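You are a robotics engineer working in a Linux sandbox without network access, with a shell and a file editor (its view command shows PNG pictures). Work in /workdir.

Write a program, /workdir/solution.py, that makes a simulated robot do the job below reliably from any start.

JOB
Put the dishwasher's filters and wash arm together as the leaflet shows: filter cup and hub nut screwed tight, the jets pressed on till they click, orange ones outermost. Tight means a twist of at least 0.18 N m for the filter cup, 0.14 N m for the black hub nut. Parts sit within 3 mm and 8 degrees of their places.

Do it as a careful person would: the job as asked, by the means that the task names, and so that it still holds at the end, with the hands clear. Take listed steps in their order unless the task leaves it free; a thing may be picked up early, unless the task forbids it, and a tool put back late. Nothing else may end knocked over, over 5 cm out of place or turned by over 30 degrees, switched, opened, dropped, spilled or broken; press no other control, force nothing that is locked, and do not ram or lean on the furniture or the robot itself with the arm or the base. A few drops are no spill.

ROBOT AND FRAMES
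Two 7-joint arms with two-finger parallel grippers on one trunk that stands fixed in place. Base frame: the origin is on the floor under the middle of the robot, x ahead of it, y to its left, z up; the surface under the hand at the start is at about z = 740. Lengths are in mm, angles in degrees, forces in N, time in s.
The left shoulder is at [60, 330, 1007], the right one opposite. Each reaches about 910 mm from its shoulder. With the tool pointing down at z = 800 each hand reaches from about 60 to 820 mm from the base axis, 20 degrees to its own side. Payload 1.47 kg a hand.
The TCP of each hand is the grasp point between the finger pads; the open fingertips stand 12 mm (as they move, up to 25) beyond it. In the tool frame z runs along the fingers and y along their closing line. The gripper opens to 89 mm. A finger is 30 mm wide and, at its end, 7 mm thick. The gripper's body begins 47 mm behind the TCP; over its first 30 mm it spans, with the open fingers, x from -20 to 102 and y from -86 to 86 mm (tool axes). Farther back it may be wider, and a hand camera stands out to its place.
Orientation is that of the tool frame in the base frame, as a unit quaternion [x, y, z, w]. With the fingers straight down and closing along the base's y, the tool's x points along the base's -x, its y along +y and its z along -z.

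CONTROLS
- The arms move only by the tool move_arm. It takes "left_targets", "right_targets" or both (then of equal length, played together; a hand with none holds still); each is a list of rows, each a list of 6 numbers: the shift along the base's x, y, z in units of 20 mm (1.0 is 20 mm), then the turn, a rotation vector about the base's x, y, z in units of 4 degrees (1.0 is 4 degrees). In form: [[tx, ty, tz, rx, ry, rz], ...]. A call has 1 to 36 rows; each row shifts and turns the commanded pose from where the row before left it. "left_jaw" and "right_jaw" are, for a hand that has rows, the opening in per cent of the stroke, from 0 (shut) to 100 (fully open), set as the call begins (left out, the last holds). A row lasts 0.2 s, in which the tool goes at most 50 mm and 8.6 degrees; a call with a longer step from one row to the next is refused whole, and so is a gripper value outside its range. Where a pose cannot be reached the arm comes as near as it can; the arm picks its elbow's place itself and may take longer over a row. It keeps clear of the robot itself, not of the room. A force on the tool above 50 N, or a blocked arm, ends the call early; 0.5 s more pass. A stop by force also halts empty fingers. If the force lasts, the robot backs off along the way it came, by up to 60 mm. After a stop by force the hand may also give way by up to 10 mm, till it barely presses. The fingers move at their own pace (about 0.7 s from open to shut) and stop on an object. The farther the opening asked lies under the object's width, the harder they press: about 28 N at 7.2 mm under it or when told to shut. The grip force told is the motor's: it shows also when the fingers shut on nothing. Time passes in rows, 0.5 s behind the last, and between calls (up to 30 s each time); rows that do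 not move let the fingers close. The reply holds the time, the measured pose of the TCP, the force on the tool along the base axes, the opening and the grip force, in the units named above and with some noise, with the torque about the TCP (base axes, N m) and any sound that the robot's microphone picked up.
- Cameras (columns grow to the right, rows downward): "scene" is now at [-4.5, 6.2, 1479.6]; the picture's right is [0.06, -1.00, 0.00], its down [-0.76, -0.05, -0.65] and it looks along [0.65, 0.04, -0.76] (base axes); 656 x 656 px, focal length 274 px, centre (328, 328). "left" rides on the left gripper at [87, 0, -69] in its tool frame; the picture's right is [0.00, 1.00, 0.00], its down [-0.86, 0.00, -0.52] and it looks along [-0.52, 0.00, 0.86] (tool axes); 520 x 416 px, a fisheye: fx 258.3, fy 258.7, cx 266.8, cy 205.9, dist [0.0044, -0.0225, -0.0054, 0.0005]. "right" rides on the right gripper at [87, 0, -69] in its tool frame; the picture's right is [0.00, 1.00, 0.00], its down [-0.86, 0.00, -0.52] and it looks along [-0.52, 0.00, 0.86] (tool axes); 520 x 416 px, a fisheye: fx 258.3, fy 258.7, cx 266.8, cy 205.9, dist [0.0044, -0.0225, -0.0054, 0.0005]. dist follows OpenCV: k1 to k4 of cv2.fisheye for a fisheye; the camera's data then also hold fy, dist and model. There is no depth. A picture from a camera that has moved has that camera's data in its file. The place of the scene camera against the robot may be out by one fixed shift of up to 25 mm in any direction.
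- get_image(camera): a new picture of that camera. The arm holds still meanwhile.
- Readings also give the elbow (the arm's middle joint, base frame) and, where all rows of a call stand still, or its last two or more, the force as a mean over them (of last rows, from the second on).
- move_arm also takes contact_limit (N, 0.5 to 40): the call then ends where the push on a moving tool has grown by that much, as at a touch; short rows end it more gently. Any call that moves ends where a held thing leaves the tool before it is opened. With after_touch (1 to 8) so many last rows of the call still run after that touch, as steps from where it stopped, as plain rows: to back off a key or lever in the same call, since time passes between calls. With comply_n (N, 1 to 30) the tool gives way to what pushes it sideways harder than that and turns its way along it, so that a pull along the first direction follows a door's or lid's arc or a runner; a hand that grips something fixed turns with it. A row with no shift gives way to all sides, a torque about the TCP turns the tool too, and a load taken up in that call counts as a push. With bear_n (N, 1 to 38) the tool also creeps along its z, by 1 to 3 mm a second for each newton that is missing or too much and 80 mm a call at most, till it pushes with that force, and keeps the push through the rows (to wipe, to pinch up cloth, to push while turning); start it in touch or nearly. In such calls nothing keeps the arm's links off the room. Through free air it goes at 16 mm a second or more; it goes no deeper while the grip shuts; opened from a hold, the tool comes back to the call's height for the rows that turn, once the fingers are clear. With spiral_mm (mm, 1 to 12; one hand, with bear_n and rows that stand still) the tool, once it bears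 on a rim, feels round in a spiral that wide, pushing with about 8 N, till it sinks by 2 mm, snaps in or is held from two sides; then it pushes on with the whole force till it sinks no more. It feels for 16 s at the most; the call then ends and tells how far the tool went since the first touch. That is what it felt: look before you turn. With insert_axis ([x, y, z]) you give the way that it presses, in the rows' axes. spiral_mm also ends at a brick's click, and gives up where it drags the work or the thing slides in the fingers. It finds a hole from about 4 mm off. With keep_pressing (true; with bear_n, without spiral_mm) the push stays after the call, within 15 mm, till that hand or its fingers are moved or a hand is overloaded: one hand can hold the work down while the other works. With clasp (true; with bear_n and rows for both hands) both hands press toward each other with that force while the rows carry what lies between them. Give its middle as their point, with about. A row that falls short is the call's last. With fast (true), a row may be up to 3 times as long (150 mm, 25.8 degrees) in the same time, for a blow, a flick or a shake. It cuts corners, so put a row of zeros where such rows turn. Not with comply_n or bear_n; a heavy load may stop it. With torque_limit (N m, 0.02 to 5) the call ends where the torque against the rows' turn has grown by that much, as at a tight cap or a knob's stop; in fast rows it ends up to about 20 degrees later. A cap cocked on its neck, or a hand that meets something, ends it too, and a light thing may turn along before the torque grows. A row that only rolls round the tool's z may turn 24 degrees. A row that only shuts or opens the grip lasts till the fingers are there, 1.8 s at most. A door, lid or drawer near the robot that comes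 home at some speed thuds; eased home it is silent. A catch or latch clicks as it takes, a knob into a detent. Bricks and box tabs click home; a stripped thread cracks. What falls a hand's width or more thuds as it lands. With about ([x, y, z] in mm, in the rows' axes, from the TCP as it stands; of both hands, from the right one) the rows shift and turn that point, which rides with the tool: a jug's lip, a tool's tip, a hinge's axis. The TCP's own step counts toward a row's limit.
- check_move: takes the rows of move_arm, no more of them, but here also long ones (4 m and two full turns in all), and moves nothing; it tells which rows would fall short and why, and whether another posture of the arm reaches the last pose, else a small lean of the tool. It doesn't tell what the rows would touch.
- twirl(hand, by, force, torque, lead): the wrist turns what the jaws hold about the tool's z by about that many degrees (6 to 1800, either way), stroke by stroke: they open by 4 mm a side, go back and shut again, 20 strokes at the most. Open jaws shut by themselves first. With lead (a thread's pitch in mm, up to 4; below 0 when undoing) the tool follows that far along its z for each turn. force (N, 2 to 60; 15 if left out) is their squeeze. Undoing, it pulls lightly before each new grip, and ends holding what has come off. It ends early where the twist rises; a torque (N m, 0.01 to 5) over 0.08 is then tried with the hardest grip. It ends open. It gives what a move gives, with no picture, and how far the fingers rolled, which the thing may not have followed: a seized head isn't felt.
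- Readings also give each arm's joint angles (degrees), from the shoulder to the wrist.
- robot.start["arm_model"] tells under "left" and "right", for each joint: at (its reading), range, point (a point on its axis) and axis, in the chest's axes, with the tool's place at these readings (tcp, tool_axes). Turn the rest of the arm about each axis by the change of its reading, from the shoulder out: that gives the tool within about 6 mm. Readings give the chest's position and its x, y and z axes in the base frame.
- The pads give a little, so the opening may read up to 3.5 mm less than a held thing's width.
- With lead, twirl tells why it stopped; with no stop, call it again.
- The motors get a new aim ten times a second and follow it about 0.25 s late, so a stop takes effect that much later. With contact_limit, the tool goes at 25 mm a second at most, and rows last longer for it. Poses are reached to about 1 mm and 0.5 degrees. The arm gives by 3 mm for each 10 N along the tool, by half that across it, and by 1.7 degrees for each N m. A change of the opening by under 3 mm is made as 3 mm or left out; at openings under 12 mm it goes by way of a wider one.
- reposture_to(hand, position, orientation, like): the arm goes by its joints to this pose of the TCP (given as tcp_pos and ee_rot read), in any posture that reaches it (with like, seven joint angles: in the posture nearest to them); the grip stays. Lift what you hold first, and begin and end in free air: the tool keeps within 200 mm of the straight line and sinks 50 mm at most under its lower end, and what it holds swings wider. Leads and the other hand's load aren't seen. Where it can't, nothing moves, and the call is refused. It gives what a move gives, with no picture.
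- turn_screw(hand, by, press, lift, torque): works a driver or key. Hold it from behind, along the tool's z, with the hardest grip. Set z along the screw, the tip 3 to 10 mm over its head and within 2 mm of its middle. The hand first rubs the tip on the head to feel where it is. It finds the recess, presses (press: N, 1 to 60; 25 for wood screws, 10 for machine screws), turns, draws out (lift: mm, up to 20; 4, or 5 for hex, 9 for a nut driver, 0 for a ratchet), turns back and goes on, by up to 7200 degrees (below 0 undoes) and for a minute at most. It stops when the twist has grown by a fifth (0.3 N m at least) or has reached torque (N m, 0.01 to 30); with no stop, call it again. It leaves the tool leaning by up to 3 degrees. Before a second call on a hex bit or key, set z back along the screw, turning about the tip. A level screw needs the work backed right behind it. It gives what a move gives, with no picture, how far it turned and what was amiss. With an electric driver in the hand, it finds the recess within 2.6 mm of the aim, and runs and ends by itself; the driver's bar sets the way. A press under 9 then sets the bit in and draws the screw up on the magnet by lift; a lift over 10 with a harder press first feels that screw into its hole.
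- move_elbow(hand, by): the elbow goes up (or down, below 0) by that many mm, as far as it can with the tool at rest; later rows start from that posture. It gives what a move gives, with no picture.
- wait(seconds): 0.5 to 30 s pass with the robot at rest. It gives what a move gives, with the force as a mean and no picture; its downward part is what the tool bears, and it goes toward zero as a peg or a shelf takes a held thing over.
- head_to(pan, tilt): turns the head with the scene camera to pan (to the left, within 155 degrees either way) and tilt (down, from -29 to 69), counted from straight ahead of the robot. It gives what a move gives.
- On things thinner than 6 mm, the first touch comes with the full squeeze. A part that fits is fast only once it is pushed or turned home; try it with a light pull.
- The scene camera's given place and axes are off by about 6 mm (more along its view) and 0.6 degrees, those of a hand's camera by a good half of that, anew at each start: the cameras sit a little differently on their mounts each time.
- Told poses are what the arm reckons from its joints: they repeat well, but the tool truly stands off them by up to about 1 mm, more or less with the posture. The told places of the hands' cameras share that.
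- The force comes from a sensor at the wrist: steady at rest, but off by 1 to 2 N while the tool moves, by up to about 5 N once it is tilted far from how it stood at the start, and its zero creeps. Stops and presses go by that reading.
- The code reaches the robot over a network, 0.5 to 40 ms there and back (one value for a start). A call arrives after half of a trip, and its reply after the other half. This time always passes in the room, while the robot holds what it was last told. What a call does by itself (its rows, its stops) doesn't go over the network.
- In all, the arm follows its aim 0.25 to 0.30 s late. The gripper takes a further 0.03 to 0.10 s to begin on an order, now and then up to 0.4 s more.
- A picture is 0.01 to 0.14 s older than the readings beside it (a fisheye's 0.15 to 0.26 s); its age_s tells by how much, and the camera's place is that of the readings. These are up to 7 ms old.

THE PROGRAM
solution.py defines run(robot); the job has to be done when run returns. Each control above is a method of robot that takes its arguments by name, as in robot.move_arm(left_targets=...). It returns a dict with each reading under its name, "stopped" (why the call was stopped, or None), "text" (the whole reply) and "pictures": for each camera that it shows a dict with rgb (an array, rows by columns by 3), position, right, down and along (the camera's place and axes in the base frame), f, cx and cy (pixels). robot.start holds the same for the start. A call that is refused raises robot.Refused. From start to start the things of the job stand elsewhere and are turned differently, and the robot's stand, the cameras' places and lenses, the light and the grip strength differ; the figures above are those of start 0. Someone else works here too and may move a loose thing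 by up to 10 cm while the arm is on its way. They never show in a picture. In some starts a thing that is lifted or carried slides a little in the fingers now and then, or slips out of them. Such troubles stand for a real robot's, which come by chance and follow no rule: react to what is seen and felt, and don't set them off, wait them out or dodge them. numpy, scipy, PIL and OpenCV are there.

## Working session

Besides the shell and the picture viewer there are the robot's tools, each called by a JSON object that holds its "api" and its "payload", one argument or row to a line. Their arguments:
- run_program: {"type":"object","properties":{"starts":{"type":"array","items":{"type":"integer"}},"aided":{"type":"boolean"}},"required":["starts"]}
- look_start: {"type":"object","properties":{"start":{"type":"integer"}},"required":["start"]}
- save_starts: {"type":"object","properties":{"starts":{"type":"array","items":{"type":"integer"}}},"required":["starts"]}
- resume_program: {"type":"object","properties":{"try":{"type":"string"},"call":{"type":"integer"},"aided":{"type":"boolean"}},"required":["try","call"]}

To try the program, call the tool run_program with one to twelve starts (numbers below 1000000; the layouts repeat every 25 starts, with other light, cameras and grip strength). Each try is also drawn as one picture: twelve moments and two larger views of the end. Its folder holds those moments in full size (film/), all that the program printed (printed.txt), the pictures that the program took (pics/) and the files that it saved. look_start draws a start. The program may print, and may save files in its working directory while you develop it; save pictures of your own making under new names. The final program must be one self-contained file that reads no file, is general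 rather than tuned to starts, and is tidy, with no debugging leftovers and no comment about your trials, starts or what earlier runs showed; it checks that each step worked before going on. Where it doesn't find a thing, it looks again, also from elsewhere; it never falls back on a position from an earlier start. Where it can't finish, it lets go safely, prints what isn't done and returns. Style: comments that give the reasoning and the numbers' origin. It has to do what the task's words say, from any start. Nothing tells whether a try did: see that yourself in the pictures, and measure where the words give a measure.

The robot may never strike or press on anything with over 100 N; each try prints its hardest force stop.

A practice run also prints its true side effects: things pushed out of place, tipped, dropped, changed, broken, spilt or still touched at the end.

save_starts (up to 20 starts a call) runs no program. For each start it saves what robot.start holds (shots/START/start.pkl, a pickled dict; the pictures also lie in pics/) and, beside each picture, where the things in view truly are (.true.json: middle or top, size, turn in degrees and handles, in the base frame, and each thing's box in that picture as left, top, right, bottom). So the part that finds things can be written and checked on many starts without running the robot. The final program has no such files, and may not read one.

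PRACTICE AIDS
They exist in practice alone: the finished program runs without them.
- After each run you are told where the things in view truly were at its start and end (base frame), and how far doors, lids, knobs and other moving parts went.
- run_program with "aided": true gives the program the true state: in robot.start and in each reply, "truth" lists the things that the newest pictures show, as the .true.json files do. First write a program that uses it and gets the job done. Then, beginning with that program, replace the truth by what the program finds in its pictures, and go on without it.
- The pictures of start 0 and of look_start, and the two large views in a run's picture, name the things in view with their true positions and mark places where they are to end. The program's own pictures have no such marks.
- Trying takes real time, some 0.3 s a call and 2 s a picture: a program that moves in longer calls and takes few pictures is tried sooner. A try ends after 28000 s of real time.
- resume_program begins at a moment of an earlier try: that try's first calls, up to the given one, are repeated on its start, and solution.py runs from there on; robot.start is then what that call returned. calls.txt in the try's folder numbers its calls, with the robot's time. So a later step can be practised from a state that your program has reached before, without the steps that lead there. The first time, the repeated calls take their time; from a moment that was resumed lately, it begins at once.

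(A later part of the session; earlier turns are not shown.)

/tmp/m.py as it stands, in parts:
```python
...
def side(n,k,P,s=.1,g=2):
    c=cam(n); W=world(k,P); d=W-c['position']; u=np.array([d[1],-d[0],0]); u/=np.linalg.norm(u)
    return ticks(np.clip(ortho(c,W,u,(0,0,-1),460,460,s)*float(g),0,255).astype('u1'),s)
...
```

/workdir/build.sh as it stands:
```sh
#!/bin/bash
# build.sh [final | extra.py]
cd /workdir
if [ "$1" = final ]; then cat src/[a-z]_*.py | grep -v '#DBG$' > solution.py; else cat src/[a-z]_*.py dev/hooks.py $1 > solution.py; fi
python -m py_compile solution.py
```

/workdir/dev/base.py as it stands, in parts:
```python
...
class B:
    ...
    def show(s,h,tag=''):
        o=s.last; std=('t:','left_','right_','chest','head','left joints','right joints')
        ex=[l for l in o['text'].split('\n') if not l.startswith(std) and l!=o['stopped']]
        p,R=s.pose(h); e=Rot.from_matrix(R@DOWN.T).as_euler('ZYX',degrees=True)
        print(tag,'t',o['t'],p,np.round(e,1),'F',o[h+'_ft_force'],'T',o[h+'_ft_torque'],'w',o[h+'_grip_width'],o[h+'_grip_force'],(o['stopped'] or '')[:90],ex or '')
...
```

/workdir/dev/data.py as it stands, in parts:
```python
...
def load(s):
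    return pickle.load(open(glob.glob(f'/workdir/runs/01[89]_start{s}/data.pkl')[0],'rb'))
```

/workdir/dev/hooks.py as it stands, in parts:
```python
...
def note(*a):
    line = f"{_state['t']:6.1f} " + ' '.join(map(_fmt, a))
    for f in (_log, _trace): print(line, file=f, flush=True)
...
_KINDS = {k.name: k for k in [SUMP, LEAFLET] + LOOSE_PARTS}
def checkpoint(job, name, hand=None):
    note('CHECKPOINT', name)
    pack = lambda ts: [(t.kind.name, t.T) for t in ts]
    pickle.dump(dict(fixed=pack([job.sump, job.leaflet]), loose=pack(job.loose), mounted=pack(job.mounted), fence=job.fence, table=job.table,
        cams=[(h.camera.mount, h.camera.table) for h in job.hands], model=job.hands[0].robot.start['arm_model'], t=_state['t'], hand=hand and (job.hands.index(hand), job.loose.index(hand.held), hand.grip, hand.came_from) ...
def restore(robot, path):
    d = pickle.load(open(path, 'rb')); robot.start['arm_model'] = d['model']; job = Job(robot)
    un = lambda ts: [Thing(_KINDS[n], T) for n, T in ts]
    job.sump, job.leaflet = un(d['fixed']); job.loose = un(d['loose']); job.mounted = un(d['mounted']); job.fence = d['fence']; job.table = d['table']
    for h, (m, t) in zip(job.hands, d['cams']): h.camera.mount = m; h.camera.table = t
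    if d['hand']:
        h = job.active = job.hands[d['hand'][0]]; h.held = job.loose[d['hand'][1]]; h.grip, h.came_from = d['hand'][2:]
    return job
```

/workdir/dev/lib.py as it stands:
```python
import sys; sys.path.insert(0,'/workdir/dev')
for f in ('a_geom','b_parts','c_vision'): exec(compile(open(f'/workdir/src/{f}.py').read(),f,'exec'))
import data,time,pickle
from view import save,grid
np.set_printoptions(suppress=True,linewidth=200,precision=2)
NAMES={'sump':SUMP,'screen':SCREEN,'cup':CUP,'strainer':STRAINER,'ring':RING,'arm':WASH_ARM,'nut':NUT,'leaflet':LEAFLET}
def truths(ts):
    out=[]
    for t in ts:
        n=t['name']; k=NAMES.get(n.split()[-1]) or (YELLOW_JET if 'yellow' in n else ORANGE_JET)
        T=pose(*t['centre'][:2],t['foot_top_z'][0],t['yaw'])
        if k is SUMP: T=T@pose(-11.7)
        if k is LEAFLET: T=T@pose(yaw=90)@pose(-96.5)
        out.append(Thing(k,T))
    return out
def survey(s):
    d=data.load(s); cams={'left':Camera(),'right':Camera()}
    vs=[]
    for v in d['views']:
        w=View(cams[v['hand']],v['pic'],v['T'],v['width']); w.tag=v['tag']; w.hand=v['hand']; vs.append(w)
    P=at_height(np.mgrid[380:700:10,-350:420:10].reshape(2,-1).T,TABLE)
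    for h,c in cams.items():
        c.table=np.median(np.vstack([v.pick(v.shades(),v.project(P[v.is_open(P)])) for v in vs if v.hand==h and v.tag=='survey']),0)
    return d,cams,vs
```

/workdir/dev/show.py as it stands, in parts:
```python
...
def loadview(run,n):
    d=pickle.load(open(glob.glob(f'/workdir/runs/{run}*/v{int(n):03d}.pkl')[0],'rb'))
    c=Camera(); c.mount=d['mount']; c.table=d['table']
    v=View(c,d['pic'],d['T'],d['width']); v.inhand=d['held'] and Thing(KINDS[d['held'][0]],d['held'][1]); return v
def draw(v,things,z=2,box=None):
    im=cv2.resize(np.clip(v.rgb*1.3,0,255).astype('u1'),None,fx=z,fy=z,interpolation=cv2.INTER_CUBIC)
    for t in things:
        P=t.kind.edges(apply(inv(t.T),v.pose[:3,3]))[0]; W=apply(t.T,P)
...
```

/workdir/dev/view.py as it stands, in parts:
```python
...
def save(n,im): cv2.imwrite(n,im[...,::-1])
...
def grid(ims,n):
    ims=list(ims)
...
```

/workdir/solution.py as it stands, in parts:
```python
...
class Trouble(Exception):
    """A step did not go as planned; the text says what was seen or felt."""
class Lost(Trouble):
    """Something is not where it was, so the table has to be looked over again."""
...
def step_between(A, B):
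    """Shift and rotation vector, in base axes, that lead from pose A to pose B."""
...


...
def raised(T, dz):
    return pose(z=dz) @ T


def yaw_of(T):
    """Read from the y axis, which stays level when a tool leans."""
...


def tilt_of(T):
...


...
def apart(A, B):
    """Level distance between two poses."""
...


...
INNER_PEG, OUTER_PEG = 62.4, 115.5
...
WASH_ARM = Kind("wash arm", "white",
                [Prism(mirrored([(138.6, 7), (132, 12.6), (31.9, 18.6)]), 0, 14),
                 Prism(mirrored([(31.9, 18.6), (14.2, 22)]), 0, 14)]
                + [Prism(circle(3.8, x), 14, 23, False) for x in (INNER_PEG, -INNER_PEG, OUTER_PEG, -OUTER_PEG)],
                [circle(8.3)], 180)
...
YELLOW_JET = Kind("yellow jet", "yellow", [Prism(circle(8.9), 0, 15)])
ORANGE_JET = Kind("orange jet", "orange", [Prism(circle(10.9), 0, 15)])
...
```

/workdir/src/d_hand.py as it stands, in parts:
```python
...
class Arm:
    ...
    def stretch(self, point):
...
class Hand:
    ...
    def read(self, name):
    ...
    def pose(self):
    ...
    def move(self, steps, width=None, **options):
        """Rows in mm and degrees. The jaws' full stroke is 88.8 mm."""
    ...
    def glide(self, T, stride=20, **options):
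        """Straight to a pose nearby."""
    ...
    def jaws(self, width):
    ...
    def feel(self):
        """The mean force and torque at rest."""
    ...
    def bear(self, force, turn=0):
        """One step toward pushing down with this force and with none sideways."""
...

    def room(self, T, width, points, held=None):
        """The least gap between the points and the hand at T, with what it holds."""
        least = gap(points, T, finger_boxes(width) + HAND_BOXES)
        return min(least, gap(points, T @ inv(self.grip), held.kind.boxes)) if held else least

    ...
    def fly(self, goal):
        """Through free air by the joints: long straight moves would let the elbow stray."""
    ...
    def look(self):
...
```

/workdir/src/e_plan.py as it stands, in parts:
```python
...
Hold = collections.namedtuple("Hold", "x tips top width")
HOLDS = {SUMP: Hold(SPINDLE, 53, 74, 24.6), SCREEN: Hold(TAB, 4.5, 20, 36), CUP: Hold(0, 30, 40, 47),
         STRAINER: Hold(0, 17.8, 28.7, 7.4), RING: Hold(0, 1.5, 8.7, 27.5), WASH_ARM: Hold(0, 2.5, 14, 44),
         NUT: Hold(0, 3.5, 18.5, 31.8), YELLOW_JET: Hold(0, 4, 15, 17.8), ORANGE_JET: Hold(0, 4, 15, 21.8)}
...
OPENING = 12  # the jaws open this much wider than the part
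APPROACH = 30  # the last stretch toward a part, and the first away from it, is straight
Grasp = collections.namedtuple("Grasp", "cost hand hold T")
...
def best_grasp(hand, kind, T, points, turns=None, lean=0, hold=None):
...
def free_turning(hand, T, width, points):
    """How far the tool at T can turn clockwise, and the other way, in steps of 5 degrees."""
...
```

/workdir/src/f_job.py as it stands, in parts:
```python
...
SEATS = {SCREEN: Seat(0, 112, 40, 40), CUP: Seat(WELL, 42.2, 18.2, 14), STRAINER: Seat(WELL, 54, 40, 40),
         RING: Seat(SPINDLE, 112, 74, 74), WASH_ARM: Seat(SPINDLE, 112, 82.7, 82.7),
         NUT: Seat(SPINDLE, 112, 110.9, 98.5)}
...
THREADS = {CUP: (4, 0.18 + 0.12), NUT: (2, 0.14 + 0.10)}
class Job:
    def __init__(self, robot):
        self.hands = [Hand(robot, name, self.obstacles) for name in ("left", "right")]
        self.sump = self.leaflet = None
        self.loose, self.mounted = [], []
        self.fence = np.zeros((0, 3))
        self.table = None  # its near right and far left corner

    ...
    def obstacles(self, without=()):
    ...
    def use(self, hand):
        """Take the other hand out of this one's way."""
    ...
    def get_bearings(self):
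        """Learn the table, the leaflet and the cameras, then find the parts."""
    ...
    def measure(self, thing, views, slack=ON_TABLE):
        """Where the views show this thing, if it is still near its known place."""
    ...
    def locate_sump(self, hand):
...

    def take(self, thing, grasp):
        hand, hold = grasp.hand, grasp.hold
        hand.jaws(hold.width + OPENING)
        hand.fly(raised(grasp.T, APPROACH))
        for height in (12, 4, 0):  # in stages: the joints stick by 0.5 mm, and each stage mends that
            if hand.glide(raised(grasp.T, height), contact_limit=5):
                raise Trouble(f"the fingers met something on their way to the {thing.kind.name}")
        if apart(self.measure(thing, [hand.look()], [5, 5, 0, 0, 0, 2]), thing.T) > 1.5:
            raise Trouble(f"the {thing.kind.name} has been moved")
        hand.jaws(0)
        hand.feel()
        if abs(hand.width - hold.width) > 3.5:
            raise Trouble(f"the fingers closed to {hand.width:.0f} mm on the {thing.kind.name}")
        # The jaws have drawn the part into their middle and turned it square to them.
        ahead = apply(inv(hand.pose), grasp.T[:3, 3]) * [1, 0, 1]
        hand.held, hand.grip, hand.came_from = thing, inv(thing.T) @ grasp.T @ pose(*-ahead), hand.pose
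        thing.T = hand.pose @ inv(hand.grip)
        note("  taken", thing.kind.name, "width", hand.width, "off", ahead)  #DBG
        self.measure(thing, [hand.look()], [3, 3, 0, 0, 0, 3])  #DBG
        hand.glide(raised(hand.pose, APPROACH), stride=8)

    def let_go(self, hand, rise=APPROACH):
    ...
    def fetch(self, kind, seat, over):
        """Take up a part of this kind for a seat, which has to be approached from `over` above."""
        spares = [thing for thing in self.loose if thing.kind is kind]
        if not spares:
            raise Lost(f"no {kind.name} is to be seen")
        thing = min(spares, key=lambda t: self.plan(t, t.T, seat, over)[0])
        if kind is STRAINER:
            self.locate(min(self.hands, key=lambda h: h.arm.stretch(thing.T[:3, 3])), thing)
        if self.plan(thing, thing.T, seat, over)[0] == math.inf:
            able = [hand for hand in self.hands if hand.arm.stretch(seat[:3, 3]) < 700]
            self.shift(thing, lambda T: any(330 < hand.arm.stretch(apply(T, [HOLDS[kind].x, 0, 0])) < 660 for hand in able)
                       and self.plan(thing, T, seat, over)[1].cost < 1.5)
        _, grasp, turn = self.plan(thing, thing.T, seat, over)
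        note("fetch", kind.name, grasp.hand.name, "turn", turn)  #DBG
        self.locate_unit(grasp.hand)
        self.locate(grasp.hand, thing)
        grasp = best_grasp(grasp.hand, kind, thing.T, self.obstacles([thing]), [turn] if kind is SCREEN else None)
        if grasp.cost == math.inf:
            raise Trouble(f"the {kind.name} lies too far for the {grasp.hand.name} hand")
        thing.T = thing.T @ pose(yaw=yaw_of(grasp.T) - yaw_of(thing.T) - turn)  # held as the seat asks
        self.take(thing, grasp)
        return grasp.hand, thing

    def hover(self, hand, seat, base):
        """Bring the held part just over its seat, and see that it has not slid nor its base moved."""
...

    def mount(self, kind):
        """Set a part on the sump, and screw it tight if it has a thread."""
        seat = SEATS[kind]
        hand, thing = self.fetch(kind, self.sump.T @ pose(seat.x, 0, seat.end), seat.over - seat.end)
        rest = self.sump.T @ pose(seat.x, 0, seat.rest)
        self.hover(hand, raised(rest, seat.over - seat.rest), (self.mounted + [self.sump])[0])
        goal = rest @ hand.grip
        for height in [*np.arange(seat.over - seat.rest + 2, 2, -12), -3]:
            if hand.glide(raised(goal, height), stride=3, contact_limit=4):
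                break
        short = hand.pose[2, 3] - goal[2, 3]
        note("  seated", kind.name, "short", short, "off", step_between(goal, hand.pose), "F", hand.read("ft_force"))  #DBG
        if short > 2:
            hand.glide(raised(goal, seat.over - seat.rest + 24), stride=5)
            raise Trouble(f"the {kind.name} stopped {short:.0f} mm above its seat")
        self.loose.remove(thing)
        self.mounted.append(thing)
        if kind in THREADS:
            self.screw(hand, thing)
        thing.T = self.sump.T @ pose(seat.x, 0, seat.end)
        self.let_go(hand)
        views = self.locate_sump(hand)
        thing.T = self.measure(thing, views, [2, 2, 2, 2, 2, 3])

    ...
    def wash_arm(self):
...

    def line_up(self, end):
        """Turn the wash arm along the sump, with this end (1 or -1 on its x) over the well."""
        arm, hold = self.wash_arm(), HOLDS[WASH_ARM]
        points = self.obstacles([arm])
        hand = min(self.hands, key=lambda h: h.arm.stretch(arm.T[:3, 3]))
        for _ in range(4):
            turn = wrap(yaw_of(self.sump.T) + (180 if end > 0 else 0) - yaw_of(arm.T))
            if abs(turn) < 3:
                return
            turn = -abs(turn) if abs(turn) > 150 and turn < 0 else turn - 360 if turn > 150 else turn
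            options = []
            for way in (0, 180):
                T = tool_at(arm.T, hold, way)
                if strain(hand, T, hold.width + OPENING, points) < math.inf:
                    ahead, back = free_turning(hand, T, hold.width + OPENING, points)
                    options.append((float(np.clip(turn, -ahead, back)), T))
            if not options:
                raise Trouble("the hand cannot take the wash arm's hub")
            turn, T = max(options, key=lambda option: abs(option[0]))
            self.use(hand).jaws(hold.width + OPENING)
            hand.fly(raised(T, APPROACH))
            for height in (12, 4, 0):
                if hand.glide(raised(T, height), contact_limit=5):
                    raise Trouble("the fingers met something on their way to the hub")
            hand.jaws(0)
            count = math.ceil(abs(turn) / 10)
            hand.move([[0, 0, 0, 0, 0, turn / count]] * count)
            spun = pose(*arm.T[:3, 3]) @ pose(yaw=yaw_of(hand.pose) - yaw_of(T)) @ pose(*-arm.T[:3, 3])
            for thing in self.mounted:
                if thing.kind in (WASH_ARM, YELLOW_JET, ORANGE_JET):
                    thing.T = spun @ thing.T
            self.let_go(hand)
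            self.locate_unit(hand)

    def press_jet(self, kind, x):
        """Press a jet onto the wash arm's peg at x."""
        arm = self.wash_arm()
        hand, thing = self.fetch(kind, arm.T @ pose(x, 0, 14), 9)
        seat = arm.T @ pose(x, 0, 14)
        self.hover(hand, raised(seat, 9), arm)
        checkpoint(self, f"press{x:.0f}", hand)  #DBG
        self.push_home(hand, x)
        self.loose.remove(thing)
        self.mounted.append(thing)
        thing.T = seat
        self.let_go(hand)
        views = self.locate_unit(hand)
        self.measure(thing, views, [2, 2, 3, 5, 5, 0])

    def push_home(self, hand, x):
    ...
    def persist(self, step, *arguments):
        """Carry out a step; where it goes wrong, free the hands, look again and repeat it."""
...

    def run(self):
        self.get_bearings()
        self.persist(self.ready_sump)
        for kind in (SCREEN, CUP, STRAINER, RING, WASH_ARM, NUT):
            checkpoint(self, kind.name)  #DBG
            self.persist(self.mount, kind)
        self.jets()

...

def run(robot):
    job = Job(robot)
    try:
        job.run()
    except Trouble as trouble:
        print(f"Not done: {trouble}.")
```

```bash
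cd /workdir && python - <<'EOF'
import re
p='src/f_job.py'
s=open(p).read()
a=s.index("    def mount(self, kind):")
b=s.index("    def line_up(self, end):")
new='''    def set_on(self, kind):
        """Bring a part onto its seat, or onto the start of its thread, and keep hold of it."""
        seat = SEATS[kind]
        hand, thing = self.fetch(kind, self.sump.T @ pose(seat.x, 0, seat.end), seat.over - seat.end)
        rest = self.sump.T @ pose(seat.x, 0, seat.rest)
        self.hover(hand, raised(rest, seat.over - seat.rest), (self.mounted + [self.sump])[0])
        goal = rest @ hand.grip
        for height in [*np.arange(seat.over - seat.rest + 2, 2, -12), -3]:
            if hand.glide(raised(goal, height), stride=3, contact_limit=4):
                break
        short = hand.pose[2, 3] - goal[2, 3]
        note("  seated", kind.name, "short", short, "off", step_between(goal, hand.pose), "F", hand.read("ft_force"))  #DBG
        if short > 2:
            hand.glide(raised(goal, seat.over - seat.rest + 24), stride=5)
            raise Trouble(f"the {kind.name} stopped {short:.0f} mm above its seat")
        self.loose.remove(thing)
        self.mounted.append(thing)
        hand.held, thing.T = None, rest
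        return hand

    def take_again(self, thing):
        """Grip a part that is on the sump already, without lifting it."""
        hand = self.nearest_hand(thing)
        thing.T = self.measure(thing, self.locate_unit(hand), [1, 1, 5, 1, 1, 0])
        grasp = best_grasp(hand, thing.kind, thing.T, self.obstacles([thing]))
        self.reach_round(thing, grasp)
        self.pinch(thing, grasp)
        return hand

    def mount(self, kind):
        """Put a part on the sump, screw it tight if it has a thread, and see that it sits."""
        hand = None if self.on_sump(kind) else self.set_on(kind)
        thing, seat = self.on_sump(kind), SEATS[kind]
        if kind in THREADS and kind not in self.tight:
            hand = hand or self.take_again(thing)
            self.screw(hand, thing)
            self.tight.append(kind)
            thing.T = self.sump.T @ pose(seat.x, 0, seat.end)
        if hand:
            self.let_go(hand)
        views = self.locate_unit(hand or self.nearest_hand(thing))
        self.check_seat(thing, self.sump.T @ pose(seat.x, 0, seat.end), views)

    def check_seat(self, thing, seat, views):
        """The task allows 3 mm and 8 degrees; half a millimetre of that is left for the measuring."""
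        seen = inv(seat) @ self.measure(thing, views, [2, 2, 2, 2, 2, 3])
        note("  CHECK", thing.kind.name, step_between(np.eye(4), seen))  #DBG
        if norm(seen[:3, 3]) > 2.5 or tilt_of(seen) > 7:
            raise Trouble(f"the {thing.kind.name} sits {norm(seen[:3, 3]):.1f} mm and {tilt_of(seen):.0f} degrees off")

    def screw(self, hand, thing):
        """Turn the gripped part clockwise, stroke by stroke, till it is tight."""
        (pitch, tight), hold = THREADS[thing.kind], HOLDS[thing.kind]
        end = self.sump.T[2, 3] + SEATS[thing.kind].end
        start, depth, opening = hand.pose, thing.T[2, 3] - end, hold.width + 9
        points = self.obstacles([thing])
        ahead, back = free_turning(hand, raised(start, -depth), opening, points[points[:, 2] > end + hold.tips])
        note("  screw range", ahead, back)  #DBG
        if ahead + back < 30:
            raise Trouble(f"the hand has no room to turn the {thing.kind.name}")
        expected, turned, roll = depth / pitch * 360, 0, 0
        while turned < expected + 720:
            if roll > ahead - 15:
                hand.jaws(opening)
                count = math.ceil((roll + back) / 22)
                mend = raised(start, -min(depth, pitch * turned / 360))[:3, 3] - hand.pose[:3, 3]
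                hand.move([np.r_[mend, 0, 0, roll + back] / count] * count)
                hand.jaws(0)
                roll = -back
            # A stop comes 0.25 s late, so the last half turn is slow. 10 degrees are kept for tightening.
            fast = expected - 180 - turned
            stroke, stride = (min(ahead - 10 - roll, fast), 15) if fast > 15 else (min(ahead - 10 - roll, 108), 3)
            count, before = math.ceil(stroke / stride), hand.pose
            sink = pitch / 360 if turned < expected else 0
            stopped = hand.move([np.array([0, 0, -sink, 0, 0, -1]) * stroke / count] * count, torque_limit=0.08)
            note("  stroke", round(turned), round(stroke), hand.pose[:3, 3] - start[:3, 3], hand.read("ft_force"), hand.read("ft_torque"), stopped)  #DBG
            if stopped and hand.tighten(tight):
                return
            gone = (yaw_of(before) - yaw_of(hand.pose) + 10) % 360 - 10
            turned, roll = turned + max(gone, 5), roll + gone
        raise Trouble(f"the {thing.kind.name} does not come tight")

    def locate_unit(self, hand):
        views = self.locate_sump(hand)
        arm = self.on_sump(WASH_ARM)
        if arm:
            self.put_arm(self.measure(arm, views, [1, 1, 1, 1, 1, 10]))
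        return views

    def put_arm(self, T):
        moved = T @ inv(self.on_sump(WASH_ARM).T)
        for thing in self.mounted:
            if thing.kind in (WASH_ARM, YELLOW_JET, ORANGE_JET):
                thing.T = moved @ thing.T

    def on_sump(self, kind):
        return next((thing for thing in self.mounted if thing.kind is kind), None)

    def nearest_hand(self, thing):
        return min(self.hands, key=lambda hand: abs(hand.arm.stretch(thing.T[:3, 3]) - 450))

'''
s=s[:a]+new+s[b:]
a=s.index("    def take(self, thing, grasp):")
b=s.index("        # The jaws have drawn the part")
s=s[:a]+'''    def reach_round(self, thing, grasp):
        """Bring the open fingers down on both sides of the thing."""
        hand = self.use(grasp.hand)
        if grasp.cost == math.inf:
            raise Trouble(f"the {hand.name} hand cannot take the {thing.kind.name} where it is")
        hand.jaws(grasp.hold.width + OPENING)
        hand.fly(raised(grasp.T, APPROACH))
        for height in (12, 4, 0):  # in stages: the joints stick by 0.5 mm, and each stage mends that
            if hand.glide(raised(grasp.T, height), contact_limit=5):
                raise Lost(f"the fingers met something on their way to the {thing.kind.name}")

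    def pinch(self, thing, grasp):
        grasp.hand.jaws(0)
        grasp.hand.feel()
        if abs(grasp.hand.width - grasp.hold.width) > 3.5:
            raise Lost(f"the fingers closed to {grasp.hand.width:.0f} mm on the {thing.kind.name}")

    def take(self, thing, grasp):
        hand = grasp.hand
        self.reach_round(thing, grasp)
        if apart(self.measure(thing, [hand.look()], [5, 5, 0, 0, 0, 2]), thing.T) > 1.5:
            raise Trouble(f"the {thing.kind.name} has been moved")
        self.pinch(thing, grasp)
'''+s[b:]
s=s.replace('''        if grasp.cost == math.inf:
            raise Trouble(f"the {kind.name} lies too far for the {grasp.hand.name} hand")
        thing.T = thing.T @ pose''','''        if grasp.cost == math.inf:
            raise Trouble(f"the {kind.name} lies too far for the {grasp.hand.name} hand")
        thing.T = thing.T @ pose''')
s=s.replace("self.loose, self.mounted = [], []\n","self.loose, self.mounted = [], []\n        self.tight = []  # the kinds that have been screwed tight\n")
s=s.replace("self.wash_arm()","self.on_sump(WASH_ARM)")
s=s.replace('''            self.use(hand).jaws(hold.width + OPENING)
            hand.fly(raised(T, APPROACH))
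            for height in (12, 4, 0):
                if hand.glide(raised(T, height), contact_limit=5):
                    raise Trouble("the fingers met something on their way to the hub")
            hand.jaws(0)
''','''            self.reach_round(arm, Grasp(0, hand, hold, T))
            self.pinch(arm, Grasp(0, hand, hold, T))
''')
s=s.replace('''            spun = pose(*arm.T[:3, 3]) @ pose(yaw=yaw_of(hand.pose) - yaw_of(T)) @ pose(*-arm.T[:3, 3])
            for thing in self.mounted:
                if thing.kind in (WASH_ARM, YELLOW_JET, ORANGE_JET):
                    thing.T = spun @ thing.T
''','''            self.put_arm(arm.T @ pose(yaw=yaw_of(hand.pose) - yaw_of(T)))
''')
s=s.replace("        hand = min(self.hands, key=lambda h: h.arm.stretch(arm.T[:3, 3]))\n","        hand = self.nearest_hand(arm)\n")
a=s.index("    def run(self):")
b=s.index("def run(robot):")
s=s[:a]+'''    def steps(self):
        """The leaflet's order. An outer peg is pressed over the well: the sump would tip on the other side."""
        return [("place the sump", self.ready_sump),
                *[(f"mount the {kind.name}", self.mount, kind) for kind in SEATS],
                ("press on the first yellow jet", self.press_jet, YELLOW_JET, -INNER_PEG),
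                ("press on the second yellow jet", self.press_jet, YELLOW_JET, INNER_PEG),
                ("press on the first orange jet", self.press_jet, ORANGE_JET, -OUTER_PEG),
                ("press on the second orange jet", self.press_jet, ORANGE_JET, OUTER_PEG)]

    def run(self, first=0):
        if not first:  #DBG
            self.get_bearings()
        for i, (text, *step) in list(enumerate(self.steps()))[first:]:
            checkpoint(self, f"{i}")  #DBG
            self.persist(*step)


'''+s[b:]
s=s.replace('''        arm = self.on_sump(WASH_ARM)
        hand, thing = self.fetch(kind, arm.T @ pose(x, 0, 14), 9)''','''        arm = self.on_sump(WASH_ARM)
        self.line_up(np.sign(x) if kind is ORANGE_JET else -1)
        hand, thing = self.fetch(kind, arm.T @ pose(x, 0, 14), 9)''')
s=s.replace("        self.measure(thing, views, [2, 2, 3, 5, 5, 0])\n","        self.check_seat(thing, arm.T @ pose(x, 0, 14), views)\n")
open(p,'w').write(s)

p='src/d_hand.py'
s=open(p).read()
s=s.replace('''    def room(self, T, width''','''    def tighten(self, twist):
        """Turn on by single steps till this twist is felt; tells whether it was.

        The sump would spin on the table from 0.15 N m on, so it is pushed down meanwhile.
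        """
        for _ in range(4):
            self.bear(14)
        felt = next((True for _ in range(14) if self.bear(14, -0.7)[5] >= twist), False)
        for _ in range(4):
            self.bear(0)
        return felt

    def room(self, T, width''')
open(p,'w').write(s)
p='src/e_plan.py'
s=open(p).read()
s=s.replace("CUP: Hold(0, 30, 40, 47)","CUP: Hold(0, 31.5, 40, 47)")
open(p,'w').write(s)
p='dev/hooks.py'
s=open(p).read()
s=s.replace("fence=job.fence,","fence=job.fence, tight=[k.name for k in job.tight],")
s=s.replace("job.table = d['table']","job.table = d['table']; job.tight = [_KINDS[n] for n in d.get('tight', [])]")
open(p,'w').write(s)
EOF
cat > dev/res.py <<'EOF'
"""res.py RUN CP [body.py]: build a solution.py that goes on from a checkpoint; prints the call number."""
import sys, glob, pickle, subprocess
run = glob.glob(f'/workdir/runs/{sys.argv[1]}_*')[0]; cp = sys.argv[2]
path = f'{run}/cp_{cp}.pkl'
t = pickle.load(open(path, 'rb'))['t']
calls = [l.split() for l in open(f'{run}/calls.txt') if l.split() and l.split()[0].isdigit()]
near = [c for c in calls if abs(float(c[1]) - t) < 0.06 and c[3] != 'get_image'] or [min(calls, key=lambda c: abs(float(c[1]) - t))]
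print(run.split('/')[-1], 'call', near[-1], 't', t)
body = open(sys.argv[3]).read() if len(sys.argv) > 3 and sys.argv[3].endswith('.py') else f"    job.run({sys.argv[3] if len(sys.argv) > 3 else cp})\n"
open('/tmp/extra.py', 'w').write(f"\n\ndef run(robot):\n    job = restore(robot, '{path}')\n{body}")
subprocess.run(['/workdir/build.sh', '/tmp/extra.py'])
EOF
python dev/res.py 023 cup 2; grep -n "243\.\|242\." runs/023_start8/calls.txt
```

```text
023_start8 call ['181', '243.3', 's', 'wait'] t 243.3
180:180 242.2 s reposture_to
181:181 243.3 s wait
182:182 243.3 s get_image
```

{"api": "resume_program", "payload": {
  "try": "023_start8",
  "call": 182
}}

```text
start 8: the program crashed; ended at 691 s after 339 calls; force stops 0; side effects: sa bearing is still touched; picture: runs/024_start8/film.png
truly, at the start (base frame, mm): dishwasher sump middle [469.0, -7.0, 796.0], turned 143.0 degrees; steel filter screen middle [489.0, 233.0, 750.0], turned -106.0 degrees; blue strainer middle [655.0, 44.0, 754.0], turned 30.0 degrees; green bearing ring middle [752.0, 309.0, 744.0], turned -174.0 degrees; white wash arm middle [633.0, -201.0, 751.0], turned -88.0 degrees; filter cup middle [576.0, 366.0, 760.0], turned 111.0 degrees; black hub nut middle [715.0, -183.0, 749.0], turned -39.0 degrees; yellow jet middle [550.0, -320.0, 747.0], turned 55.0 degrees; yellow jet middle [449.0, -183.0, 747.0], turned 86.0 degrees; orange jet middle [340.0, -204.0, 747.0], turned 9.0 degrees; orange jet middle [552.0, -160.0, 747.0], turned 130.0 degrees
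truly, at the end (base frame, mm): dishwasher sump middle [469.0, -7.0, 796.0], turned 144.0 degrees; steel filter screen middle [479.0, -13.0, 790.0], turned 144.0 degrees; blue strainer middle [509.0, -35.0, 794.0], turned 145.0 degrees; green bearing ring middle [466.0, -4.0, 863.0], turned -76.0 degrees; white wash arm middle [633.0, -201.0, 751.0], turned -88.0 degrees; filter cup middle [508.0, -35.0, 774.0], turned -137.0 degrees; black hub nut middle [715.0, -183.0, 749.0], turned -39.0 degrees; yellow jet middle [550.0, -320.0, 747.0], turned 55.0 degrees; yellow jet middle [449.0, -183.0, 747.0], turned 86.0 degrees; orange jet middle [340.0, -204.0, 747.0], turned 9.0 degrees; orange jet middle [552.0, -160.0, 747.0], turned 130.0 degrees; leaflet middle [865.0, 46.0, 873.0], turned -90.0 degrees
Trying again: the bearing ring has slid in the fingers.
Trying again: the bearing ring has slid in the fingers.
Trying again: the bearing ring has slid in the fingers.
Trying again: the bearing ring has slid in the fingers.
Traceback (most recent call last):
  File "solution.py", line 1292, in run
    job.run(2)
    ~~~~~~~^^^
  File "solution.py", line 1244, in run
    self.persist(*step)
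    ~~~~~~~~~~~~^^^^^^^
  File "solution.py", line 1221, in persist
    raise Trouble("it went wrong too often")
<run_path>.Trouble: it went wrong too often
```

```bash
cd /workdir/runs/024_start8 && cat log.txt | cut -c1-200 | grep -v "measure screen\|  sump " | head -70; grep -A22 "True$" trace.txt | cut -c1-170 | head -40
```

```text
   0.0 CHECKPOINT 2
   0.0 fetch filter cup left turn 45
 265.9   measure filter cup 3 0.81 (575.7,366.1,739.7;-19.0) change [-0.14 -0.27 -0.21  0.    0.   -7.17]
 271.9   measure filter cup 1 0.74 (575.7,366.3,739.7;26.2) change [-0.03  0.2  -0.   -0.    0.    0.2 ]
 274.5   taken filter cup width 47.30 off [-0.01  0.    0.09]
 275.6   measure filter cup 1 0.78 (576.7,366.4,739.7;26.4) change [-0.01  0.63  0.   -0.    0.    0.07]
 283.8   inhand filter cup 0.77 [ 0.42  0.06 -0.55] [0.45 1.05 0.  ]
 289.0   seated filter cup short -0.74 off [ 0.17 -0.05 -0.74 -0.02  0.23  0.01] F [ 0.5 -0.6  0.2]
 289.0   screw range 95 5
 290.8   stroke 0 85 [-0.1  0.  -0.6] [0.9 0.7 0.3] [0.   0.09 0.  ] False
 297.1   stroke 85 90 [ 0.2 -0.1 -2.1] [-0.4  0.4  2.6] [0.01 0.07 0.03] False
 302.3   stroke 175 23 [ 0.2 -0.1 -1.6] [-0.4 -0.1  2.7] [ 0.07  0.02 -0.01] False
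 308.3   stroke 198 67 [ 0.2 -0.4 -2.4] [ 0.5 -0.4  0. ] [0.02 0.13 0.02] False
 321.4   stroke 265 90 [ 0.  0. -3.] [ 1.7 -3.  -0.2] [-0.01  0.01  0.04] False
 327.3   stroke 355 90 [ 0.4  0.4 -3.8] [ 0.   0.2 -0.3] [ 0.04  0.05 -0.02] True
 364.6   measure filter cup 3 0.82 (508.4,-34.4,753.9;144.2) change [-0.84  0.25 -0.29  0.83  1.19 -0.11]
 364.6   CHECK filter cup [ 0.83  0.29 -0.29  0.02 -1.45 -0.11]
 364.6 CHECKPOINT 3
 375.8   measure strainer 3 0.90 (654.9,44.2,740.1;30.4) change [-0.01 -0.01  0.06 -0.   -0.   -0.  ]
 375.8 fetch strainer left turn 0
 399.2   measure strainer 3 0.93 (654.8,44.3,739.7;30.2) change [-0.    0.   -0.03 -0.   -0.    0.01]
 409.9   measure strainer 1 0.75 (655.2,44.5,739.7;29.7) change [ 0.33  0.12  0.   -0.    0.   -0.55]
 411.9   taken strainer width 7.90 off [ 0.67 -0.    0.01]
 413.0   measure strainer 1 0.81 (654.1,45.5,739.8;29.9) change [-0.04  0.39  0.   -0.    0.    0.08]
 421.6   inhand strainer 0.65 [ 0.46 -0.39 -1.1 ] [-0.73 -0.01 -0.06]
 425.6   seated strainer short -0.34 off [ 0.37 -0.41 -0.34  0.07  0.22  0.42] F [0.4 0.3 0.5]
 442.0   measure strainer 3 0.82 (509.5,-34.3,779.8;144.4) change [ 0.46  0.19 -0.22  0.04 -0.49  0.06]
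 442.0   CHECK strainer [-0.27 -0.42 -0.22 -0.32  0.37  0.06]
 442.0 CHECKPOINT 4
 442.0 fetch bearing ring left turn 75
 470.3   measure bearing ring 3 0.96 (752.4,309.5,740.1;7.7) change [-0.3  -0.35  0.11 -0.    0.    3.07]
 483.3   measure bearing ring 1 0.94 (752.6,309.7,740.1;-142.2) change [ 0.17  0.21 -0.   -0.   -0.    0.04]
 485.8   taken bearing ring width 26.90 off [-0.57  0.   -0.76]
 486.8   measure bearing ring 1 0.72 (751.7,309.5,740.1;-142.4) change [-0.11  0.31 -0.   -0.   -0.   -0.  ]
 497.0   inhand bearing ring 0.70 [-2.    0.33 -1.75] [-0.32 -3.32 -0.01]
 497.0 TROUBLE the bearing ring has slid in the fingers
 505.7 fetch bearing ring left turn 240
 538.9   measure bearing ring 3 0.97 (750.6,309.3,739.9;-149.1) change [-0.51 -0.45 -0.09  0.    0.   -6.55]
 544.8   measure bearing ring 1 0.84 (751.1,309.4,739.9;60.9) change [ 0.45  0.06 -0.   -0.   -0.   -0.01]
 546.8   taken bearing ring width 27.60 off [-0.22  0.   -0.2 ]
 547.9   measure bearing ring 1 0.89 (750.9,309.2,739.9;61.3) change [ 0.35 -0.09 -0.   -0.   -0.    0.02]
 560.1   inhand bearing ring 0.75 [-1.49  0.24  0.93] [ 0.23 -2.52 -0.02]
 560.1 TROUBLE the bearing ring has slid in the fingers
 573.0 fetch bearing ring left turn 240
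 602.9   measure bearing ring 3 0.97 (751.2,309.1,739.8;63.7) change [ 0.14 -0.18 -0.2  -0.   -0.    1.99]
 608.6   measure bearing ring 1 0.82 (751.6,308.6,739.8;63.7) change [ 0.43 -0.55 -0.   -0.   -0.    0.06]
 610.7   taken bearing ring width 26.90 off [-0.08  0.    0.9 ]
 611.7   measure bearing ring 1 0.74 (751.7,308.5,739.8;63.5) change [ 0.74 -0.39 -0.   -0.   -0.   -0.  ]
 623.8   inhand bearing ring 0.79 [-1.82  0.35  1.36] [ 0.25 -2.3   0.  ]
 623.8 TROUBLE the bearing ring has slid in the fingers
 636.8 fetch bearing ring left turn 240
 669.7   measure bearing ring 3 0.95 (751.1,309.1,739.9;68.8) change [ 0.06 -0.11 -0.11 -0.   -0.    5.45]
 675.6   measure bearing ring 1 0.88 (751.2,309.0,739.9;53.8) change [ 0.05 -0.1  -0.   -0.   -0.   -0.01]
 677.8   taken bearing ring width 27.60 off [-0.34  0.   -0.39]
 678.8   measure bearing ring 1 0.78 (750.9,309.0,739.9;54.1) change [ 0.19  0.12 -0.   -0.   -0.   -0.01]
 690.7   inhand bearing ring 0.72 [-1.24  0.18  1.21] [ 0.02 -1.79 -0.01]
 690.7 TROUBLE the bearing ring has slid in the fingers
 327.3   stroke 355 90 [ 0.4  0.4 -3.8] [ 0.   0.2 -0.3] [ 0.04  0.05 -0.02] True
 328.5   > l move [[0.0, 0.0, -4.1, 0.0, 0.0, 0.0]] (509.2,-35.1,808.8;-174.5) F[-3.1, 2.8, 6.5] T[0.09, 0.11, -0.02] w46.8  
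 329.7   > l move [[-0.5, 0.4, -2.1, 0.0, 0.0, 0.0]] (509.2,-35.1,808.8;-174.5) F[-4.6, 4.4, 9.9] T[0.08, 0.17, -0.04] w46.8  
 330.9   > l move [[-0.7, 0.7, -1.2, 0.0, 0.0, 0.0]] (509.2,-35.1,808.8;-174.5) F[-2.9, 2.6, 10.4] T[0.17, 0.16, -0.04] w46.8  
 332.0   > l move [[-0.4, 0.4, -1.0, 0.0, 0.0, 0.0]] (509.2,-35.1,808.8;-174.5) F[-3.7, 3.5, 12.2] T[0.14, 0.18, -0.04] w46.8  
 333.2   > l move [[-0.6, 0.5, -0.5, 0.0, 0.0, -0.7]] (509.2,-35.0,808.7;-175.1) F[-1.6, 1.0, 12.2] T[0.25, 0.16, 0.03] w46.8  
 334.4   > l move [[-0.2, 0.2, -0.5, 0.0, 0.0, -0.7]] (509.2,-35.0,808.6;-175.8) F[-1.9, 1.9, 12.7] T[0.05, 0.12, 0.06] w46.8  
 335.6   > l move [[-0.3, 0.3, -0.4, 0.0, 0.0, -0.7]] (509.2,-35.1,808.5;-176.2) F[-2.8, 2.6, 14.0] T[0.09, 0.14, 0.06] w46.8  
 336.8   > l move [[-0.4, 0.4, 0.0, 0.0, 0.0, -0.7]] (509.4,-34.9,808.3;-177.0) F[0.6, 0.1, 12.0] T[0.09, 0.09, 0.1] w46.8  
 337.9   > l move [[0.1, 0.0, -0.6, 0.0, 0.0, -0.7]] (509.4,-34.9,808.2;-177.8) F[-0.2, 0.0, 13.2] T[0.38, 0.18, 0.08] w46.8  
 339.1   > l move [[-0.0, 0.0, -0.2, 0.0, 0.0, -0.7]] (509.4,-35.1,808.0;-178.3) F[-0.5, 0.8, 12.6] T[-0.15, -0.02, 0.19] w46.8  
 340.3   > l move [[-0.1, 0.1, -0.4, 0.0, 0.0, -0.7]] (509.4,-35.2,807.9;-179.1) F[-0.1, 0.0, 13.2] T[0.35, 0.22, 0.18] w46.3  
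 341.5   > l move [[-0.0, 0.0, -0.2, 0.0, 0.0, -0.7]] (509.4,-35.2,807.8;-179.7) F[0.7, -0.7, 12.4] T[0.29, 0.23, 0.23] w46.3  
 342.7   > l move [[0.1, -0.1, -0.5, 0.0, 0.0, -0.7]] (509.4,-35.2,807.7;180.0) F[-0.2, 0.4, 12.8] T[-0.25, 0.03, 0.16] w46.3  
 343.9   > l move [[-0.0, 0.1, -0.3, 0.0, 0.0, -0.7]] (509.4,-35.2,807.7;179.2) F[-1.5, 0.8, 14.9] T[0.08, 0.18, 0.53] w46.3  
 345.0   > l move [[-0.2, 0.1, 4.3, 0.0, 0.0, 0.0]] (509.4,-35.2,807.6;179.0) F[1.8, -1.9, 7.9] T[0.01, 0.08, 0.41] w46.3  
 346.2   > l move [[0.3, -0.3, 2.3, 0.0, 0.0, 0.0]] (509.4,-35.1,807.6;178.7) F[4.6, -3.6, 2.2] T[-0.04, -0.03, 0.37] w46.3  
 347.4   > l move [[0.7, -0.5, 0.6, 0.0, 0.0, 0.0]] (509.4,-35.1,807.5;178.6) F[2.7, -2.1, 2.7] T[-0.25, 0.07, -0.09] w46.3  
 348.6   > l move [[0.4, -0.3, 0.8, 0.0, 0.0, 0.0]] (509.3,-34.7,807.6;178.6) F[2.5, -1.7, 2.8] T[0.13, -0.01, 0.35] w46.3  
 349.6   > l move [[0.0, 0.0, 0.0, 0.0, 0.0, 0.0], 65.65315315315316] (507.5,-32.9,804.5;178.6) F[0.6, -0.2, -0.1] T[0.01, 0.1, 0.01] w58.8  
 350.8   > l move [[0.0, 0.0, 30.0, 0.0, 0.0, 0.0]] (507.5,-33.0,835.0;178.6) F[0.1, -0.5, 0.1] T[0.07, 0.03, 0.0] w58.8  
 352.0   > l repo [] (507.7,-33.2,910.6;178.6) F[-0.1, 0.2, -0.8] T[-0.04, -0.01, 0.01] w58.8  
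 354.4   > l repo [] (466.8,-4.4,909.9;-99.7) F[0.4, 0.0, -0.1] T[-0.01, 0.07, 0.01] w58.8  
```

```bash
cd /workdir && cat dev/show.py; grep -B1 "inhand\|measure bearing ring 1" runs/024_start8/trace.txt | grep pic | tr '\n' ' '
```

```text
# show.py run n [n...] : pictures with held part's model edges
exec(open('/workdir/dev/lib.py').read())
import glob
KINDS={k.name:k for k in list(NAMES.values())+[YELLOW_JET,ORANGE_JET]}
def loadview(run,n):
    d=pickle.load(open(glob.glob(f'/workdir/runs/{run}*/v{int(n):03d}.pkl')[0],'rb'))
    c=Camera(); c.mount=d['mount']; c.table=d['table']
    v=View(c,d['pic'],d['T'],d['width']); v.inhand=d['held'] and Thing(KINDS[d['held'][0]],d['held'][1]); return v
def draw(v,things,z=2,box=None):
    im=cv2.resize(np.clip(v.rgb*1.3,0,255).astype('u1'),None,fx=z,fy=z,interpolation=cv2.INTER_CUBIC)
    for t in things:
        P=t.kind.edges(apply(inv(t.T),v.pose[:3,3]))[0]; W=apply(t.T,P)
        for u,ok in zip(v.project(W),v.is_open(W)): cv2.circle(im,tuple(((u+.5)*z-.5).round().astype(int).tolist()),1,(255,0,255) if ok else (0,255,255),-1)
    return im if box is None else im[box[1]*z:box[3]*z,box[0]*z:box[2]*z]
if __name__=='__main__':
    vs=[loadview(sys.argv[1],n) for n in sys.argv[2:]]
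    save('/tmp/a.png',grid([draw(v,[v.inhand] if v.inhand else [],2 if len(vs)<5 else 1) for v in vs],2 if len(vs)<5 else 4))
         pic 9          pic 24          pic 34          pic 35          pic 36          pic 43          pic 44          pic 45          pic 52          pic 53          pic 54          pic 61          pic 62          pic 63 
```

```bash
cd /workdir && python - <<'EOF'
import sys; sys.argv=['x']
__name__='x'
exec(open('dev/show.py').read())
ims=[]
for n in (8,9,23,24,35,36,44,45):
    v=loadview('024',n); ims.append(draw(v,[v.inhand],4,(205,215,330,345)))
save('/tmp/a.png',grid(ims,4))
EOF
```

```text
(no output)
```

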